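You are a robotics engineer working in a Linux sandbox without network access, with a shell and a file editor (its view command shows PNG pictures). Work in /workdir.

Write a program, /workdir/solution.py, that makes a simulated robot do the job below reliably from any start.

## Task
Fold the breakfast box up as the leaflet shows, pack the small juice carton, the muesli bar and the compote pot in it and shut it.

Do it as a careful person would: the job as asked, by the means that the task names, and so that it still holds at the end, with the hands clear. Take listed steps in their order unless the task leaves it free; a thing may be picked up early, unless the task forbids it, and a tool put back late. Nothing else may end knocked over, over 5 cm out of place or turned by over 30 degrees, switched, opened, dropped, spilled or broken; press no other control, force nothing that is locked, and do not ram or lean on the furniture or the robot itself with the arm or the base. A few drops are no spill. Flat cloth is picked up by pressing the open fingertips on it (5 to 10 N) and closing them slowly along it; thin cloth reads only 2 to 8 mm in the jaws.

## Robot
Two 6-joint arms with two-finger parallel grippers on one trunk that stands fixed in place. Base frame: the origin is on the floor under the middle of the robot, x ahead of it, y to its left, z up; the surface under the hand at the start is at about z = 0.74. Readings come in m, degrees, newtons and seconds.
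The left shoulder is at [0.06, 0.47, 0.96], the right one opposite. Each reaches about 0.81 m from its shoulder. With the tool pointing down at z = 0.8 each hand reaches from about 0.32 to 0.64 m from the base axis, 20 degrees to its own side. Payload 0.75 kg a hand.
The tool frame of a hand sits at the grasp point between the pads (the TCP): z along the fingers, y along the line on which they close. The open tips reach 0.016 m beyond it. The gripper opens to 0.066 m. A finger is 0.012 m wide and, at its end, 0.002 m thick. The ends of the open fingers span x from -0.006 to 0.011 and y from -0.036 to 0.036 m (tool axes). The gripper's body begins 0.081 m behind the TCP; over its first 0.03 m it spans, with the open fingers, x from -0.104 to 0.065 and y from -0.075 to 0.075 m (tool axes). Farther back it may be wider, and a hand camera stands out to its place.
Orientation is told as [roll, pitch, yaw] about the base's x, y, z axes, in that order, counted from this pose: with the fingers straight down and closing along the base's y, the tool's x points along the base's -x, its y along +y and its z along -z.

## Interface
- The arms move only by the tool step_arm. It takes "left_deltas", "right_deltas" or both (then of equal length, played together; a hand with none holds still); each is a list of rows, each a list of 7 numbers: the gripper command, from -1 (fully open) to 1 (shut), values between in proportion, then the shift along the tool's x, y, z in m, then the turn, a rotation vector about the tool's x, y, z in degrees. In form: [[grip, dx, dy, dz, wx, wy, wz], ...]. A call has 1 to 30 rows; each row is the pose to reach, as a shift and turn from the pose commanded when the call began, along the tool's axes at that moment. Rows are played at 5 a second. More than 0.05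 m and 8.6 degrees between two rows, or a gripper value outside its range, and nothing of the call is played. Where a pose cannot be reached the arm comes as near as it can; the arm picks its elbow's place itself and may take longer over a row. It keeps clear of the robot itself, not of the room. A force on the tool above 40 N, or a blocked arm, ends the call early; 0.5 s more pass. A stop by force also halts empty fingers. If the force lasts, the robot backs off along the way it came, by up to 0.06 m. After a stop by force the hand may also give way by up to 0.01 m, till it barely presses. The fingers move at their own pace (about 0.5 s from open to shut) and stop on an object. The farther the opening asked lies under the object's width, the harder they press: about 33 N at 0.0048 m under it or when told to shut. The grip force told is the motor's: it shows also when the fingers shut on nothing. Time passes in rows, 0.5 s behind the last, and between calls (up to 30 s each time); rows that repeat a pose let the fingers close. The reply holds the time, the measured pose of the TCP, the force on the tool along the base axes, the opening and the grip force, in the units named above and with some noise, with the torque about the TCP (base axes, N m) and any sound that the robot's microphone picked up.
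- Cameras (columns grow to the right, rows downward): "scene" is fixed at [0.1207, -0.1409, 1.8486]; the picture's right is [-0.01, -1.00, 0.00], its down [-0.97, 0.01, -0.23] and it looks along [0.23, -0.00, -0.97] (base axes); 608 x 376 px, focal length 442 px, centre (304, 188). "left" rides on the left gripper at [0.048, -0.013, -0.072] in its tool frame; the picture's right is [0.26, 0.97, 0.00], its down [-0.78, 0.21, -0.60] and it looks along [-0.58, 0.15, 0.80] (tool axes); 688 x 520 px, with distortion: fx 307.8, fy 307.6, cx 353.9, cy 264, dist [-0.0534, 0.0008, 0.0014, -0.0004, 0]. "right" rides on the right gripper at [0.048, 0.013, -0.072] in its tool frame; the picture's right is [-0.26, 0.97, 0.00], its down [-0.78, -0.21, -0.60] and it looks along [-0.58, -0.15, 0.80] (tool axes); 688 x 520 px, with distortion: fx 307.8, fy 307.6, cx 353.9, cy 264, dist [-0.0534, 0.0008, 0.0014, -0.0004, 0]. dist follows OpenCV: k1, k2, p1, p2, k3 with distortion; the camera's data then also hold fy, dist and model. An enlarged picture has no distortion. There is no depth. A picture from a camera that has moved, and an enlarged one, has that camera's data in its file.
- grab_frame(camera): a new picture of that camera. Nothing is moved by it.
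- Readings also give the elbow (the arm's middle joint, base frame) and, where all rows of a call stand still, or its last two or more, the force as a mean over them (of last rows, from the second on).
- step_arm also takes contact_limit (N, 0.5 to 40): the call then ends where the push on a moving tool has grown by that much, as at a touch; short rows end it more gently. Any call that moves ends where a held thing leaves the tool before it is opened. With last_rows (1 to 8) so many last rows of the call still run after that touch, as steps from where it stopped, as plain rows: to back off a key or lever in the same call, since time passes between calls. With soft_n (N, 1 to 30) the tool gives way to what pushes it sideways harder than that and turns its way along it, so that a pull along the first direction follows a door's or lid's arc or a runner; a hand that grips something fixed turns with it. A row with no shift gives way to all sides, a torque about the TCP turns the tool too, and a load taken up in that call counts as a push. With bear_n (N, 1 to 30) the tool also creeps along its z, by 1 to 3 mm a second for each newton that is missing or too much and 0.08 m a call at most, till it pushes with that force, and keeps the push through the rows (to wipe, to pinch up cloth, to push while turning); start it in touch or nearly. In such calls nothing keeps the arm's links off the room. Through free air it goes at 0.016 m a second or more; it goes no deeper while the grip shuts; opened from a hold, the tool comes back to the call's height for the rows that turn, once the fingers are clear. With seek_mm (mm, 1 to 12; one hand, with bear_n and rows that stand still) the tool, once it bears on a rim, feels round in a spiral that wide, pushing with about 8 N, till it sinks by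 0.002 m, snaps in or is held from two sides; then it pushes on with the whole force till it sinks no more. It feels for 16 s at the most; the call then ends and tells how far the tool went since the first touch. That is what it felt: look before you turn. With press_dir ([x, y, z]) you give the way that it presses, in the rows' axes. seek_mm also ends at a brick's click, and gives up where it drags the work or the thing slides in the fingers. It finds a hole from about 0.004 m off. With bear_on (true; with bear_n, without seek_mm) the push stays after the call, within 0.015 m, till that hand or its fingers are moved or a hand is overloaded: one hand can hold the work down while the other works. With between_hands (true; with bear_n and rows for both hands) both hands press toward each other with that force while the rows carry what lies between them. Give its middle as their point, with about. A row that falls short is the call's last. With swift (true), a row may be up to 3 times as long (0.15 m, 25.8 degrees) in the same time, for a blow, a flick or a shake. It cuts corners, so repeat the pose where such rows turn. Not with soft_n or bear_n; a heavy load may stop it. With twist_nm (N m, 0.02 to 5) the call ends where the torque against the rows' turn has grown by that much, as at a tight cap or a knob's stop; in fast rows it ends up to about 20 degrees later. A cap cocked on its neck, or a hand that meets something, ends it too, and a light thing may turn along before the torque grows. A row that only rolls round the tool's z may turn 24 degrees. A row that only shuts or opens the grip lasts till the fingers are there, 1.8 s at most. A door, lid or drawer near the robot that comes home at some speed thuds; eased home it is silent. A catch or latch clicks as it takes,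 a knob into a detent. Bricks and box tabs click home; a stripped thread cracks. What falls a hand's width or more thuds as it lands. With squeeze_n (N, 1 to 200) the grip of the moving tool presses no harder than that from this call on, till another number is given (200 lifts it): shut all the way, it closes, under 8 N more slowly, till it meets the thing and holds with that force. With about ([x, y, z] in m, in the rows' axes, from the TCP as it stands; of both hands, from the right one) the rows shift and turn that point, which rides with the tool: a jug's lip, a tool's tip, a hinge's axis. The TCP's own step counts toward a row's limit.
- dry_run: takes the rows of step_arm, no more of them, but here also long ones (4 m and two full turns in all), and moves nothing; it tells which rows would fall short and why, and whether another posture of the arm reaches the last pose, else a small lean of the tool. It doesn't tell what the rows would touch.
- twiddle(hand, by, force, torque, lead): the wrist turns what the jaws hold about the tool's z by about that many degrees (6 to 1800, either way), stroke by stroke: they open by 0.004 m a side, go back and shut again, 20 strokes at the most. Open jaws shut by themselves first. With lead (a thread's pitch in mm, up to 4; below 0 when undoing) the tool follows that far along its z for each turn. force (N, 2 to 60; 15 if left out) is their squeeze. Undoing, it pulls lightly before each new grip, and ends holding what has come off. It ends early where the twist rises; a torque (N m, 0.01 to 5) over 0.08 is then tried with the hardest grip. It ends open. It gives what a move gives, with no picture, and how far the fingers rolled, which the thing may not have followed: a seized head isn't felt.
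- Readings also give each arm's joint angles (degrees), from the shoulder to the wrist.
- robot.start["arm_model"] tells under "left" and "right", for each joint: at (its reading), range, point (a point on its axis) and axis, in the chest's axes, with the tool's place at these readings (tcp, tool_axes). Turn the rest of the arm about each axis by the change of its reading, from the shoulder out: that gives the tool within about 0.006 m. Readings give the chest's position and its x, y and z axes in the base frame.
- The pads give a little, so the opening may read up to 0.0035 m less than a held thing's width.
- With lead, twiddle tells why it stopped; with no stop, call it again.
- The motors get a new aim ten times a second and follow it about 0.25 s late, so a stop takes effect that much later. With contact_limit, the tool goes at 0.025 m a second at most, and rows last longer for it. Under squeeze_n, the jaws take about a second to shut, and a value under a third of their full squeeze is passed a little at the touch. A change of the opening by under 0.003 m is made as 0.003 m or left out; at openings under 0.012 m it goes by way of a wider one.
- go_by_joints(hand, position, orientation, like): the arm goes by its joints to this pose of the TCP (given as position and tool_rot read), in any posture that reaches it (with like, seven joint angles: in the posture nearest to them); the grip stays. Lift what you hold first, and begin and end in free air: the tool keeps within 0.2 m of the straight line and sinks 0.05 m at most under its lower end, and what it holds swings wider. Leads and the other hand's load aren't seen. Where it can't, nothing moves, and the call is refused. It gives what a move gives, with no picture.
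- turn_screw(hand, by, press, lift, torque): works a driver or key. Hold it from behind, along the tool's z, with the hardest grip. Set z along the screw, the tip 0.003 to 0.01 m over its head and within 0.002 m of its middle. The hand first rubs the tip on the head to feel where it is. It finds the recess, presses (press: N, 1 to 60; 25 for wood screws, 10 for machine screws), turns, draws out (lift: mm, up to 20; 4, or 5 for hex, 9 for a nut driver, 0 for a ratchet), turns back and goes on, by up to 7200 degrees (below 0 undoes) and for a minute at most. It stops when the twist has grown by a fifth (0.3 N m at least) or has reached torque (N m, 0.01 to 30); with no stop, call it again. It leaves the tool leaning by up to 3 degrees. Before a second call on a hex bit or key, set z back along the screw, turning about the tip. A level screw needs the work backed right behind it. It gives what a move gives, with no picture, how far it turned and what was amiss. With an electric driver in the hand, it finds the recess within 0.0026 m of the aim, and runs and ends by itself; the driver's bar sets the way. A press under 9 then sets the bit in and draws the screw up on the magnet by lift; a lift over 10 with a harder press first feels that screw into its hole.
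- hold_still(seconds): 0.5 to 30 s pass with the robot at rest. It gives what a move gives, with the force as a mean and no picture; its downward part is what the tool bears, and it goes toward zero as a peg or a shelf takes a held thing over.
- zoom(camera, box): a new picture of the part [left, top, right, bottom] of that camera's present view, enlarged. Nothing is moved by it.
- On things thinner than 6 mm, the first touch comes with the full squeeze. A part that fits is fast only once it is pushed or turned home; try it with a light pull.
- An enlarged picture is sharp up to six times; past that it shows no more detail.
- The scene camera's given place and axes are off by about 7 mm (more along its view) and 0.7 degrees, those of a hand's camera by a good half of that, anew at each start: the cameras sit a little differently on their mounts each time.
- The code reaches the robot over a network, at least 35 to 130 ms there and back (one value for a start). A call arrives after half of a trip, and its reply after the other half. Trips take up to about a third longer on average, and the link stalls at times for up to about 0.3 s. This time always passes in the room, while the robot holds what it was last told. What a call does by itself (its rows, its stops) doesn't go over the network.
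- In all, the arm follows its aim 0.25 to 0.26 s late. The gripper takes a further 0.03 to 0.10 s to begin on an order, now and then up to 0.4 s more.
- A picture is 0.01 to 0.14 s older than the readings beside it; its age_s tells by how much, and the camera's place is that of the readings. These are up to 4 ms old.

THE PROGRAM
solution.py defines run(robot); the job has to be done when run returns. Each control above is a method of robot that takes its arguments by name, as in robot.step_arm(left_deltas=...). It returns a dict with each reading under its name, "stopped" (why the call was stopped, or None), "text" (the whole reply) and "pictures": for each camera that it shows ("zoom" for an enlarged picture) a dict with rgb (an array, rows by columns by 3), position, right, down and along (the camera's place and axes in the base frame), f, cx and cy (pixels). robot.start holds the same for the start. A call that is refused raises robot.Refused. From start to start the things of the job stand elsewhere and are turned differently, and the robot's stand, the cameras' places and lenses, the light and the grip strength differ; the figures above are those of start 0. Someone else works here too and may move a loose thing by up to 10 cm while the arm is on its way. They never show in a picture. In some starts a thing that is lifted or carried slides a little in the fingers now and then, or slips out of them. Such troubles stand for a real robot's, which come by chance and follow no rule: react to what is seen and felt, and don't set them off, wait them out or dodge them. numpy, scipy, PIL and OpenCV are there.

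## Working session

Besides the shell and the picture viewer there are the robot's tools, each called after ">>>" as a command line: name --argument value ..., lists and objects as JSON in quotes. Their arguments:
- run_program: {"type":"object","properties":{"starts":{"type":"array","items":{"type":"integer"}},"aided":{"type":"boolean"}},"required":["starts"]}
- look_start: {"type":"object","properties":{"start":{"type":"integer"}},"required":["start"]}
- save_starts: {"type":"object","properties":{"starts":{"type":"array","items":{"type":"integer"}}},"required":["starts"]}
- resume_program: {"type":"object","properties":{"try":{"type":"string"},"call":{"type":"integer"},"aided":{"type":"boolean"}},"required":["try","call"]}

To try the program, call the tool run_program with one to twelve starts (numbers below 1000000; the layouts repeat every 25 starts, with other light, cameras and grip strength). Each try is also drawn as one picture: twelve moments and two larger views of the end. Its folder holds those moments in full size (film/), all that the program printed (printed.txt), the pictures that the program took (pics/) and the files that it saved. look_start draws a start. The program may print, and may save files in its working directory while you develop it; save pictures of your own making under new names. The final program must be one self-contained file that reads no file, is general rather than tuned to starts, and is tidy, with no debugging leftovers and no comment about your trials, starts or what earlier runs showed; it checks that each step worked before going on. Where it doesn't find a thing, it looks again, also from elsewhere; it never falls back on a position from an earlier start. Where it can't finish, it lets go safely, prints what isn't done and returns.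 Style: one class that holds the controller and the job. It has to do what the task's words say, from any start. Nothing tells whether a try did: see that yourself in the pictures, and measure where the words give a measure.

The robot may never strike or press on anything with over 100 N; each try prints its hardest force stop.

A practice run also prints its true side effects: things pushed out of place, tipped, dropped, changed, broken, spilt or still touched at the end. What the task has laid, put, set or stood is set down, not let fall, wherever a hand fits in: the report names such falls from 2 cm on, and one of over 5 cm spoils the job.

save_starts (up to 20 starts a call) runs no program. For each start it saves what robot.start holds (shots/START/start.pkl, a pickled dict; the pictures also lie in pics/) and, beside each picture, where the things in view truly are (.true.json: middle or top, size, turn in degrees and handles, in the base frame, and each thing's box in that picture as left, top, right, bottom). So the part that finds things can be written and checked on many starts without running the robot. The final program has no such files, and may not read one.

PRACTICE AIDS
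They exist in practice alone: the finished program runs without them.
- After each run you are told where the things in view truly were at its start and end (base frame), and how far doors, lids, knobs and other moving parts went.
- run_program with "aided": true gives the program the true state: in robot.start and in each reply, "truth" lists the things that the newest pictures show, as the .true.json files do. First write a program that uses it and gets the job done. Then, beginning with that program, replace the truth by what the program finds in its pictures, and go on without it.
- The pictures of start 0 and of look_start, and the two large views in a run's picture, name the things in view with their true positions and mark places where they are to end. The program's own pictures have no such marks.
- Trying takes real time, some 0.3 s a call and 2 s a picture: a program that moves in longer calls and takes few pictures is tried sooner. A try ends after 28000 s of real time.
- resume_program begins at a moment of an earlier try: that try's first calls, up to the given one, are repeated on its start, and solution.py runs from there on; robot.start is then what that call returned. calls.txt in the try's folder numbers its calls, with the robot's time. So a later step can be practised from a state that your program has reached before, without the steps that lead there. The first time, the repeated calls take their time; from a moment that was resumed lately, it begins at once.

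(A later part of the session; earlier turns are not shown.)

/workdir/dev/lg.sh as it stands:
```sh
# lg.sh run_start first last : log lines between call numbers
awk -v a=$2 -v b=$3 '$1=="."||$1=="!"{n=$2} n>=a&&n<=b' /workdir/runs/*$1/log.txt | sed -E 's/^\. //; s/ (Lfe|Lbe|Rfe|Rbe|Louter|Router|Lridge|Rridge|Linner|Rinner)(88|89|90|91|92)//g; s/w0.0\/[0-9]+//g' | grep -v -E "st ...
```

```bash
cd /workdir; sh dev/lg.sh 073_start0 500 560; grep -E '^A' runs/073_start0/log.txt | tail -12 | cut -c1-90;  echo; sh dev/lg.sh 073_start18 570 600; echo;  sh dev/lg.sh 073_start12 570 632
```

```text
500 pack:17 R(52,-30,113)e(0,0,-1)F(-12,8,-4)w65/0
A 49 right pot 0.95 (358,-71) ('err', '(-1,3)', '', 0.742, 0)
502 pack:19 R(229,-30,115)e(-1,0,1)F(-7,9,-2)w65/0
#20 square_wings  try 0 call 503 t 816
505 square_wings:11 R(-66,-2,184)e(1,-1,1)F(14,-3,0)
506 square_wings:12 R(-70,71,130)e(1,1,2)F(16,-6,2)
507 settle:9 R(-72,71,129)e(0,0,0)F(17,-6,2)
508 square_wings:14 R(-91,62,133)e(0,-1,0)F(20,-5,2) Lwing93
509 square_wings:15 R(-68,-3,180)e(-2,-2,-4)F(-19,4,-4)
510 square_wings:11 R(76,-1,183)e(-1,0,-1)F(-13,3,-3)
511 square_wings:12 R(73,69,127)e(2,-1,-1)F(9,-6,2)
512 square_wings:14 R(90,62,133)e(-1,-1,0)F(-11,5,-6) Rwing91
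513 square_wings:15 R(77,0,182)e(1,0,-1)F(-12,5,-5)
O 50 (354,-18,-91) front91 back89 lid-35 tuck62 Lwing93 Rbe86 Rwing91 Rridge95 Rinner85 share 0.39 u0.7 err (-2,-1,1) ?lid
#21 shut  try 0 call 518 t 851
O 51 (354,-18,-91) front91 back90 lid-34 tuck62 Lwing93 Rbe86 Rwing91 Rridge95 Rinner85 share 0.42 u1.2 err (-1,-1,1) ?lid ?tuck
524 lower_lid:3 L(-191,140,115)e(-1,-1,-1)F(-3,-11,4)
525 lower_lid:4 L(-58,141,113)e(2,-2,0)F(-7,-13,4)
526 lower_lid:7 L(-11,62,158)e(-2,1,-3)F(1,2,-6) lid-1
527 lower_lid:8 L(-7,-16,120)e(-2,6,-1)F(10,11,-4) lid51
528 lower_lid:9 L(-7,-35,89)e(-2,4,1)F(1,3,5) lid73
529 lower_lid:10 L(-7,40,147)e(-2,0,0)F(-9,-11,0) lid39
O 52 (354,-18,-91) front90 back91 lid39 tuck62 Lfe93 Lwing93 Rfe85 Rbe86 Rwing91 Rridge95 share 0.46 u0.7 err (-1,0,1)
535 shut:11 L(-6,19,93)e(-1,3,-2)F(11,13,-5) lid51 Rfe85
O 53 (354,-18,-91) front90 back91 lid51 tuck62 Lwing93 Rfe86 Rbe86 Rwing91 share 0.49 u0.6 err (-1,-1,1)
541 shut:20 R(16,-75,134)e(1,0,1)F(7,-2,1)
542 shut:21 R(13,-50,89)e(-2,-7,0)F(9,-8,4) lid54 tuck111
543 shut:22 R(16,-40,90)e(1,2,1)F(9,-8,2) lid51 tuck125
544 shut:24 R(16,-45,76)e(1,4,2)F(-3,-1,3) L(-7,16,88)e(-2,4,1)F(3,5,6) x357 lid61 tuck121
545 shut:24 R(16,-50,67)e(1,2,-1)F(-2,-2,5) L(-7,13,82)e(-2,5,-1)F(3,5,7) yaw-89 lid69 tuck113
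546 shut:24 R(15,-54,66)e(0,3,0)F(-5,1,-5) L(-7,11,77)e(-2,5,0)F(2,3,8) lid75 tuck108
547 shut:26 R(20,-70,85)e(0,0,-1)F(-10,6,-6)
548 shut:27 L(-7,11,75)e(-2,8,11)F(-4,0,18)
549 shut:28 R(13,-36,84)e(-2,6,16)F(12,-4,21) back89 lid78 tuck105
550 shut:29 R(12,-35,81)e(-3,7,20)F(13,-6,34) lid81 tuck103
551 shut:30 L(-5,2,123)e(0,-1,-2)F(3,2,-6) R(16,-43,119)e(1,-1,-2)F(0,0,-7) x352 y-25 back91 lid77 tuck100
D right shut clear (2,2,89)
O 54 (351,-22,-90) front89 back90 lid88 tuck87 Lfe93 Lwing93 Rwing91 Rridge95 Rinner85 share 0.36 u0.5 err (0,-1,0) ?lid ?tuck
END 22 shut  (352,-25,-90) front89 back90 lid88 tuck87 Lwing93 Rwing91 Rridge95 Rinner85 t 923 real 2344
A 35 left bar 0.95 (330,420) ('err', '(-6,2)', -2, 0.74, 0)
A 36 left bar 0.91 (330,420) ('err', '(-6,2)', -2, 0.74, 0)
A 38 left bar 0.80 (0,-1) ('err', '(-377,-12)', 88, 0.812, 20)
A 39 left bar 0.86 (384,12) ('err', '(-2,3)', 0, 0.742, 0)
A 40 right juice 0.88 (384,-510) ('err', '(2,4)', 0, 0.74, 0)
A 41 right juice 0.69 (386,-510) ('err', '(3,4)', 0, 0.74, 0)
A 43 right juice 0.68 (0,0) ('err', '(-339,-8)', -24, 0.813, 15)
A 44 right juice 0.55 (328,13) ('err', '(0,2)', -2, 0.742, 0)
A 45 right pot 0.94 (457,-588) ('err', '(3,4)', '', 0.74, 0)
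A 46 right pot 0.95 (457,-590) ('err', '(3,3)', '', 0.74, 0)
A 48 right pot 0.80 (2,-1) ('err', '(-356,76)', '', 0.817, 0)
A 49 right pot 0.95 (358,-71) ('err', '(-1,3)', '', 0.742, 0)

574 lower_lid:3 L(-191,143,113)e(-1,0,-1)F(-2,-11,4)
575 lower_lid:4 L(-57,143,110)e(3,-1,0)F(-7,-12,4)
576 lower_lid:7 L(-12,66,159)e(-3,3,-2)F(2,2,-7) lid-3
577 lower_lid:8 L(-8,-16,121)e(-3,6,-1)F(9,12,-4) front90 lid51
578 lower_lid:9 L(-7,-34,90)e(-2,6,1)F(0,3,5) lid73
579 lower_lid:10 L(-7,41,148)e(-2,1,1)F(-9,-12,1) lid39
O 62 (357,-17,-89) front90 back91 lid39 tuck63 Lwing94 Rfe86 Rbe84 Rwing94 share 0.47 u0.8 err (1,1,0) BAD Louter+7
583 shut:11 L(-7,21,94)e(-2,4,-2)F(10,13,-5) lid49 Rfe86
O 63 (357,-17,-89) front90 back91 lid49 tuck63 Lwing94 Louter96 Lridge87 Rfe86 Rbe84 Rwing94 share 0.51 u0.8 err (1,1,0)
589 shut:20 R(15,-72,137)e(0,0,1)F(4,-2,3) Louter96 Lridge87
590 shut:21 R(11,-49,89)e(-4,-7,1)F(9,-7,3) lid53 tuck111
591 shut:22 R(16,-41,90)e(1,2,1)F(8,-8,1) tuck124
592 shut:24 R(16,-44,75)e(1,5,0)F(-1,-1,4) L(-7,16,88)e(-2,5,1)F(6,6,4) x362 lid60 tuck122
593 shut:24 R(16,-48,69)e(1,4,1)F(0,0,3) L(-7,14,85)e(-2,5,2)F(1,3,7) lid65 tuck117
594 shut:24 R(17,-55,65)e(2,2,-1)F(-6,2,-2) L(-7,11,76)e(-2,5,-1)F(2,4,8) lid75 tuck108
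595 shut:26 R(23,-70,85)e(1,0,0)F(-10,6,-5)
596 shut:27 L(-7,11,75)e(-2,8,11)F(-9,-4,18)
597 shut:28 R(11,-35,85)e(-4,7,17)F(10,-5,24) lid78 tuck105
! 598 stopped in row 1 (right hand): the force on the tool passed its limit at 40 N (the readings are from after the stop); the commanded pose is now the measured one
598 shut:29STOP L(-7,13,74)e(0,0,0)F(-2,-2,2) R(10,-34,84)e(0,0,0)F(3,-2,2) lid79
X RuntimeError stopped in row 1 (right hand): the force on the tool passed its limit at 40 N (the readings are from ['shut:1648', 'press:817', 'move:811']
599 let_go:1 R(10,-33,85)e(-1,1,1)F(-4,2,-4)
600 let_go:2grip R(7,-34,87)e(-3,0,4)F(1,-1,2)w16/0 yaw-87

570 lower_lid:7 L(-11,63,160)e(-1,1,-1)F(2,3,-5) back91 lid-1
571 lower_lid:8 L(-7,-18,120)e(-2,4,-1)F(10,12,-4) lid52
572 lower_lid:9 L(-6,-34,89)e(-1,5,1)F(0,3,4) lid73
573 lower_lid:10 L(-5,42,147)e(0,2,0)F(-9,-11,1) lid39
O 61 (357,-20,-90) front90 back91 lid39 tuck56 Lwing95 Rfe85 Rbe85 Rwing91 Rridge95 Rinner85 share 0.47 u0.7 err (-1,-1,0)
579 shut:11 L(-6,20,94)e(-1,3,-1)F(9,13,-5) lid50 Rfe85
O 62 (357,-20,-90) front90 back91 lid50 tuck56 Lwing95 Rfe85 Rbe84 Rwing91 Rridge95 Rinner85 share 0.51 u0.7 err (-1,-1,0)
584 shut:20 R(15,-73,140)e(0,0,1)F(6,-1,3)
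585 shut:21 R(13,-48,88)e(-2,-5,-1)F(9,-5,4) x369 yaw-84 lid59 tuck87
586 shut:22 R(18,-36,89)e(3,6,0)F(-5,1,-3) x377 y-14 yaw-75
587 shut:24 R(19,-42,77)e(4,7,3)F(-2,0,5) L(-9,16,85)e(-4,4,-2)F(3,5,4) lid69 tuck74
588 shut:24 R(18,-45,70)e(3,8,3)F(-2,2,3) L(-10,13,79)e(-5,5,-3)F(0,3,5) lid74 tuck64
589 shut:24 R(18,-48,68)e(3,9,2)F(-2,3,3) L(-9,11,72)e(-4,5,-5)F(0,3,4) lid81 tuck57
590 shut:26 R(24,-65,89)e(1,-1,1)F(-11,6,-6)
591 shut:27 L(-9,7,65)e(-4,3,0)F(-7,-5,11) lid87 tuck49
592 shut:28 R(17,-39,68)e(2,3,0)F(-2,1,3)
593 shut:29 R(21,-44,51)e(6,-2,-10)F(-2,2,4)
594 shut:30 L(-5,4,123)e(0,0,-1)F(1,1,-7) R(18,-45,121)e(3,-3,0)F(1,-1,-7) lid54
D right shut clear (2,2,89)
O 63 (379,-16,-76) front91 back91 lid54 tuck48 Lwing95 Rbe84 Rwing91 Rridge95 Rinner85 share 0.43 u0.8 err (-1,-2,0)
#21 shut  try 1 call 600 t 982
O 64 (379,-16,-76) front91 back91 lid54 tuck48 Lwing95 Rbe83 Rwing91 Rridge95 Rinner85 share 0.51 u0.7 err (0,-2,0)
605 shut:9 L(-3,16,140)e(2,-2,0)F(-9,-5,2) Rbe83
O 65 (379,-16,-76) front91 back91 lid54 tuck48 Lwing95 Rfe84 Rbe83 Rwing91 Rridge95 Rinner85 share 0.49 u0.5 err (-1,-2,0)
611 shut:11 L(-5,17,96)e(0,0,1)F(4,2,0) Rfe84
O 66 (379,-16,-76) front91 back91 lid54 tuck48 Lwing95 Rfe84 Rbe83 Rwing91 Rridge95 Rinner85 share 0.50 u1.0 err (-1,-2,0)
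616 shut:20 R(15,-79,135)e(0,-1,0)F(6,-7,0)
617 shut:21 R(14,-46,88)e(-1,-4,0)F(7,-10,0) x394 y-1 yaw-66 lid62 tuck72
618 shut:22 R(18,-36,91)e(3,7,2)F(6,-8,2) x398 y1 yaw-62
619 shut:24 R(19,-38,79)e(4,10,5)F(-2,3,3) L(-9,13,82)e(-4,1,-6)F(1,3,4) yaw-60 lid74 tuck57
620 shut:24 R(19,-44,72)e(4,9,5)F(-2,4,4) L(-9,10,78)e(-4,2,-5)F(3,3,3) lid78
621 shut:24 R(20,-49,68)e(5,8,2)F(-6,7,-3) L(-9,8,72)e(-4,2,-5)F(0,2,4) lid82
622 shut:26 R(24,-64,88)e(0,0,0)F(-8,9,-6)
623 shut:27 L(-7,6,65)e(-2,3,0)F(-4,1,12) lid88 tuck49
624 shut:28 R(17,-41,70)e(2,1,2)F(-2,2,4) tuck47
625 shut:29 R(19,-47,53)e(4,-5,-8)F(1,-1,3)
626 shut:30 L(-5,4,124)e(0,0,-1)F(2,1,-7) R(16,-43,122)e(1,-1,1)F(-1,-1,-7) lid55
D right shut clear (2,2,89)
O 67 (401,-1,-61) front91 back91 lid55 tuck46 Lwing95 Rbe83 Rwing91 Rridge95 Rinner85 share 0.44 u1.0 err (0,-2,0)
#21 shut  try 2 call 632 t 1037
```

```bash
cd /workdir; sh dev/lg.sh 073_start3 118 137; echo;  sh dev/lg.sh 073_start3 206 212;  sh dev/lg.sh 073_start3 224 236; grep -h -E "pry_ear:(8|9)" runs/073*/log.txt | cut -c1-90; grep -h offset runs/073*/log.txt; sh dev/lg.sh 073_start18 130 170
```

```text
119 pick_up:18 L(-296,368,39)e(-2,0,3)F(-11,-11,4)w66/0
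120 settle:9 L(-294,369,42)e(1,2,6)F(-13,-13,2)w66/0
121 settle:9 L(-293,369,37)e(2,1,1)F(2,2,4)w66/0
122 settle:9 L(-295,369,36)e(0,1,0)F(-1,1,3)w66/0
123 pick_up:20 L(-298,380,5)e(1,-4,-2)F(-13,-14,8)w66/0
124 settle:9 L(-297,381,5)e(2,-3,-2)F(-1,-4,3)w66/0
125 settle:9 L(-301,388,8)e(-2,4,1)F(-11,-12,3)w66/0
126 settle:9 L(-300,387,8)e(-1,3,1)F(7,6,1)w66/0
127 pick_up:22grip L(-299,386,7)e(0,2,0)F(-2,-1,1)w37/8
129 pick_up:26 L(-299,386,7)e(0,2,0)F(-1,-1,1)w37/9
130 pick_up:26 L(-302,383,7)e(-3,-1,-10)F(16,16,-9)w37/9
131 pick_up:26 L(-301,385,45)e(-3,0,-8)F(15,14,-7)w37/9
132 park:11 L(-585,130,51)e(0,1,-2)F(5,4,-4)w37/9
133 park:12 L(-586,128,11)e(-2,-2,-4)F(-3,-4,4)w37/8
134 park:13 L(-586,130,4)e(-1,1,-3)F(-5,-5,12)w38/9
135 let_go:1 L(-585,132,4)e(1,2,0)F(-6,-12,24)w37/8
! 136 stopped in row 1 (left hand): the force on the tool passed its limit at 77 N (the readings are from after the stop); the commanded pose is now the measured one
136 let_go:2STOP L(-594,130,5)e(0,0,0)F(-1,-2,1)w44/0 R(319,113,116)e(0,0,0)F(0,0,0)w66/0
X RuntimeError stopped in row 1 (left hand): the force on the tool passed its limit at 77 N (the readings are from  ['clear_goods:1162', 'park:1149', 'let_go:885']
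137 let_go:1 R(320,115,117)e(0,1,1)F(-1,-2,-6)w66/0

208 pry_ear:5 R(129,82,34)e(0,0,1)F(8,-8,3)w66/0 back-0 lid0
209 pry_ear:6 R(128,84,9)e(-1,2,2)F(-1,1,4)w66/0
210 settle:9 R(128,82,8)e(-1,0,0)F(0,1,4)w66/0
! 211 stopped in row 1 (right hand): the force on the tool passed its limit at 40 N (the readings are from after the stop); the commanded pose is now the measured one
211 pry_ear:8STOP L(-249,1,136)e(0,0,0)F(0,-1,0) R(131,79,-1)e(0,0,0)F(2,-4,1)w65/0
X RuntimeError stopped in row 1 (right hand): the force on the tool passed its limit at 40 N (the readings are from ['fold_wall:1313', 'pry_ear:1267', 'press:817']
212 let_go:1 L(-249,1,136)e(0,0,0)F(0,2,-5)
226 pry_ear:5 R(130,81,33)e(0,-1,1)F(8,-9,4)w66/0
227 pry_ear:6 R(128,83,9)e(-1,1,2)F(-2,3,5)w66/0
228 settle:9 R(131,81,6)e(1,-1,-1)F(8,-9,3)w66/0
229 settle:9 R(131,81,6)e(1,-1,-1)F(2,-2,-1)w66/0
230 settle:9 R(129,81,6)e(0,-1,-2)F(-1,0,-2)w66/0
231 pry_ear:8 R(131,80,0)e(1,-2,-3)F(7,-8,24)w65/0
232 pry_ear:9grip R(130,81,0)e(1,-1,-3)F(9,-10,22)w55/18
233 pry_ear:13 R(125,82,18)e(1,1,-1)F(8,-4,21)w52/12 Rbe39
234 pry_ear:14 R(123,84,22)e(-1,2,4)F(1,-1,1)w66/0 x333 y-7 Rbe14
235 pry_ear:15 R(125,82,56)e(-2,-2,-1)F(-17,13,-6)w66/0
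O 25 (336,-2,-90) Rbe14 share 0.51 u1.3 err (-2,-1,-1)
. 134 pry_ear:8 R(132,80,0)e(2,-2,-2)F(-2,2,26)w66/1
. 135 pry_ear:9grip R(131,80,0)e(2,-2,-3)F(8,-6,22)w55/16
. 178 pry_ear:8 R(132,-85,0)e(3,-3,-3)F(-2,1,23)w66/0 front-0
. 179 pry_ear:9grip R(132,-84,0)e(3,-2,-2)F(2,-1,21)w55/16 y1
. 163 pry_ear:8 R(132,79,-1)e(3,-3,-4)F(-1,0,23)w66/1
. 164 pry_ear:9grip R(134,79,-1)e(5,-3,-4)F(9,-5,21)w56/14 y-11
. 208 pry_ear:8 R(131,-84,-2)e(2,-2,-4)F(6,-4,22)w66/0
. 209 pry_ear:9grip R(133,-83,-2)e(4,-1,-4)F(6,-4,24)w57/17 x400 y6
. 175 pry_ear:8 R(131,79,0)e(2,-3,-3)F(-1,1,21)w65/0
. 176 pry_ear:9grip R(131,80,0)e(2,-2,-3)F(3,-3,22)w55/19 y-13
. 219 pry_ear:8 R(132,-84,0)e(2,-2,-2)F(0,0,19)w66/0
. 220 pry_ear:9grip R(130,-84,1)e(1,-2,-2)F(-1,1,20)w55/16 y3
. 147 pry_ear:8 R(132,80,0)e(3,-2,-2)F(1,-3,23)w66/0
. 148 pry_ear:9grip R(133,80,0)e(4,-2,-2)F(5,-4,26)w55/19 y-12
. 191 pry_ear:8 R(131,-84,1)e(2,-2,-2)F(0,0,23)w66/0 y7
. 192 pry_ear:9grip R(133,-83,0)e(4,-1,-2)F(1,0,26)w56/19 y5
. 211 pry_ear:8STOP L(-249,1,136)e(0,0,0)F(0,-1,0)w0.0/25 R(131,79,-1)e(0,0,0)F(2,-4,1)w65
. 231 pry_ear:8 R(131,80,0)e(1,-2,-3)F(7,-8,24)w65/0
. 232 pry_ear:9grip R(130,81,0)e(1,-1,-3)F(9,-10,22)w55/18
. 282 pry_ear:8STOP L(-251,-5,133)e(0,0,0)F(0,-4,0)w0.0/26 R(131,-85,0)e(0,0,0)F(1,-1,2)w6
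. 299 pry_ear:8 R(132,-85,0)e(3,-3,-2)F(2,-1,22)w65/0
. 300 pry_ear:9grip R(131,-85,0)e(2,-3,-2)F(4,-3,22)w55/17 y-2
. 176 pry_ear:8 R(132,80,1)e(3,-2,-2)F(1,-2,22)w65/0
. 177 pry_ear:9grip R(132,81,1)e(3,-1,-1)F(4,-3,24)w57/18 y-16
. 220 pry_ear:8 R(132,-83,1)e(3,-1,-2)F(3,-2,24)w66/0
. 221 pry_ear:9grip R(133,-82,1)e(4,0,-2)F(6,-4,26)w58/20 y-2
offset [-0.7  3.2 -0. ]
offset [ 2.4 -1.7 -0.9]
offset [-2.9 -1.5  0.5]
offset [-1.4 -1.1 -0.5]
offset [2.6 5.1 1.3]
offset [ 0.9  3.9 -0.2]
130 park:12 R(446,91,26)e(2,1,-3)F(1,2,4)w55/8
131 park:13 R(446,92,20)e(1,2,-1)F(0,0,7)w55/9
132 let_go:1 R(446,94,18)e(0,2,-2)F(-1,-9,3)w54/8
133 let_go:2grip R(446,94,18)e(0,2,-2)F(0,0,0)w66/0
134 let_go:4 R(446,95,95)e(0,1,-3)F(0,0,-6)w66/0
#3 align_blank  try 0 call 134 t 189
O 16 (320,-48,-83)  share 0.47 u1.3 err (0,0,0)
138 pin:2 L(-135,30,46)e(0,0,0)F(-6,-3,4)
139 pin:3 L(-135,30,12)e(0,0,0)F(-4,-4,6)
140 pin:5 L(-135,29,5)e(0,-1,-1)F(-6,-3,15)
141 pin:2 R(135,29,45)e(0,-1,0)F(0,2,4)
142 pin:3 R(135,30,11)e(0,0,0)F(2,-3,5)
143 pin:5 R(135,29,3)e(0,-1,-2)F(2,-5,14)
144 align_blank:15 L(-167,56,6)e(0,-4,0)F(6,1,3) R(106,32,4)e(5,3,-2)F(8,-5,14) x335 y-15 yaw-89
145 align_blank:19 L(-168,58,5)e(0,-5,-1)F(-11,-13,25) R(105,32,4)e(10,6,-2)F(4,5,4)
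146 align_blank:19 L(-166,60,6)e(0,-5,0)F(-4,-8,19) R(101,29,4)e(10,6,-1)F(2,1,0) x339
147 align_blank:21 L(-165,62,6)e(1,2,0)F(2,2,6) R(101,30,6)e(-1,1,2)F(1,-1,2) x344 y-17
148 align_blank:21 L(-166,61,45)e(-1,-1,-1)F(6,5,-9) R(101,29,44)e(1,-1,-2)F(0,1,-7) yaw-87
O 17 (340,-18,-86)  share 0.53 u0.3 err (0,0,-1)
#3 align_blank  try 1 call 152 t 211
O 18 (340,-18,-86)  share 0.52 u0.3 err (0,1,-1)
156 pin:2 L(-135,31,44)e(0,1,-2)F(-4,-3,3) tuck-2
157 pin:3 L(-135,30,12)e(0,0,0)F(-3,-4,6)
158 pin:5 L(-136,31,6)e(-1,1,-1)F(-2,-2,12)
159 pin:2 R(136,30,46)e(1,0,0)F(5,-6,4)
160 pin:3 R(137,30,11)e(2,0,0)F(5,-4,5)
161 pin:5 R(138,29,4)e(3,-1,-2)F(4,-4,13)
162 align_blank:15 L(-143,25,6)e(-1,-2,0)F(8,6,3) R(131,14,3)e(3,1,-2)F(-3,8,1) x333 y-10 yaw-89
163 align_blank:19 L(-143,25,5)e(-3,-4,-1)F(-13,-13,28) R(131,14,4)e(7,1,-2)F(10,-5,12)
164 align_blank:19 L(-143,26,5)e(-4,-5,-1)F(-19,-18,30) R(131,14,3)e(10,2,-2)F(15,-9,20)
165 align_blank:21 L(-143,27,6)e(0,1,1)F(0,2,6) R(130,14,4)e(-1,0,1)F(-2,1,3)
166 align_blank:21 L(-144,26,44)e(-1,-1,-2)F(5,6,-8) R(131,14,43)e(0,0,-2)F(-3,4,-7)
O 19 (330,-11,-89) Rwing-3 share 0.52 u0.3 err (0,0,0)
#4 fold_wall back try 0 call 170 t 232
```

```bash
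cd /workdir/dev; cat ov.py; python ov.py 073_start7/obs037 result; cp a.png b.png; python ov.py 073_start7/obs044 truth; python - <<'E'
import cv2,numpy as np
a,b=cv2.imread('b.png'),cv2.imread('a.png'); print(a.shape,b.shape); cv2.imwrite('a.png',np.vstack([a,b]))
E
sh lg.sh 073_start7 370 412
```

```text
"""ov.py run_start/obsNNN [truth|result|redo] -> dev/a.png overlay"""
import sys,pickle,glob; sys.path.insert(0,'/workdir/dev')
from wrap import *
def overlay(views,state,scale=0.8,name='/workdir/dev/a.png'):
    ims=[]; fr=panel_frames(state); every=np.arange(len(EDGES.panel))
    for v in views:
        im=(255*(v.rgb/255)**0.7).astype(np.uint8); im[v.free==0]=im[v.free==0]*0.6
        pts,at,al=edge_pixels(v,fr,every); w=edge_weights(v,state[None],fr,every,pts,al)[0]
        for p in at[0][w>0.35]:
            if np.abs(p).max()<3000: cv2.circle(im,tuple(int(round(x)) for x in p),1,(0,255,255),-1)
        ims.append(cv2.resize(im,None,fx=scale*520/im.shape[0],fy=scale*520/im.shape[0],interpolation=cv2.INTER_AREA))
    cv2.imwrite(name,np.hstack(ims)[...,::-1])
def load(n):
    d=pickle.load(open(glob.glob(f'/workdir/runs/*{n}.pk')[0],'rb')); d['views']=[unpacked(v) for v in d['views']]; return d
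if __name__=='__main__':
    d=load(sys.argv[1]); m=sys.argv[2]
    r=track_box(d['views'],d['state'],*d['args'],**d['kw']) if m=='redo' else d['result']
    st=d['truth'] if m=='truth' else r.state
    print(d['args'],text(st),r.share); overlay(d['views'],st,*map(float,sys.argv[3:]))
({'back': (70, 105), 'right outer': (40, 100)}, 12) (399,-2,-93) front88 back89 lid3 Lfe89 Lbe88 Lwing4 Louter92 Lridge89 Linner90 Rfe90 Rbe89 Router92 Rridge90 Rinner90 0.22883854898975056
({'lid': (-50, -20), 'tuck': (0, 110)}, 12) (342,-21,-95) front90 back90 lid-28 tuck58 Lfe90 Lbe90 Louter90 Lridge88 Linner92 Rfe90 Rbe89 Router90 Rridge89 Rinner90 0.2553939156746833
(416, 1773, 3) (416, 1773, 3)
! 370 heard: click, click
370 lock_side:7 R(103,-13,20)e(0,-1,4)F(8,-5,24)w6/15
371 lock_side:8 R(103,-14,20)e(0,-1,-1)F(3,-1,-5)w6/15
372 lock_side:9grip R(104,-14,20)e(0,-1,-1)F(2,0,-2)w26/0
373 lock_side:13 R(186,-41,110)e(-1,-1,0)F(-10,6,-3)w26/0 back91
O 37 (393,1,-89) front90 back91 share 0.23 u0.7 err (6,-3,-4) BAD x+6 yaw-4 ?Router
O 38 (393,1,-89) front90 back91 share 0.15 u1.6 err (7,-133,3) BAD x+7 y-133 yaw+3 back+13 ?Router
O 39 (393,1,-89) front90 back91 Router80 share 0.16 u1.3 err (-2,-128,-10) BAD y-128 yaw-10 ?Router
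O 40 (393,1,-89) front90 back91 share 0.41 u1.0 err (1,0,0)
#14 bend_tuck  try 0 call 386 t 614
387 let_go:1 L(-41,-61,33)e(0,-1,0)F(-4,-4,3)w1.0/25 x391 y-4 tuck2
388 let_go:2grip L(-41,-61,33)e(-1,-1,0)F(-1,0,0)w40/0
389 let_go:4 L(-68,-61,81)e(-1,-1,0)F(7,5,-6)w40/0 tuck0
O 41 (391,1,-90) front90 back91 share 0.42 u0.5 err (0,2,0) ?front
394 hold_front:9 R(59,-61,81)e(-1,-2,1)F(8,-7,2)w40/0
395 hold_front:10 R(40,-59,34)e(0,-1,1)F(8,-5,4)w40/0
396 hold_front:11 R(39,-59,34)e(-1,-1,1)F(8,-8,3)w40/0
397 hold_front:12grip R(40,-59,34)e(0,0,1)F(7,-8,5)w1.0/25
398 hold_front:16 R(40,-57,33)e(0,1,0)F(-7,7,-7)w1.0/25 x359 y-27 yaw-91
399 hold_front:17 R(40,-58,33)e(0,1,1)F(0,0,10)w1.0/25
O 42 (359,-22,-91) front90 back91 Lbe87 Lwing3 share 0.41 u0.5 err (0,1,1)
403 hold_lid:7 L(-176,55,138)e(-1,-2,-1)F(-2,-7,3)w50/0
404 hold_lid:8 L(-72,57,103)e(0,-1,-1)F(-4,-6,4)w50/0
405 hold_lid:9grip L(-72,58,103)e(0,0,0)F(-5,-9,5)w1.0/25
406 hold_lid:13 L(-73,101,77)e(-1,1,1)F(-4,-11,4)w1.0/25 back88 lid-63
408 hold_lid:13 L(-73,84,95)e(-1,0,-1)F(5,10,0)w1.0/25 lid-34
410 let_go:1 R(40,-59,33)e(1,0,0)F(4,-4,3)w1.0/24 x357
411 let_go:2grip R(41,-59,33)e(2,0,0)F(5,-5,3)w40/0
412 let_go:4 R(67,-58,82)e(0,0,0)F(-8,7,-7)w40/0
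```

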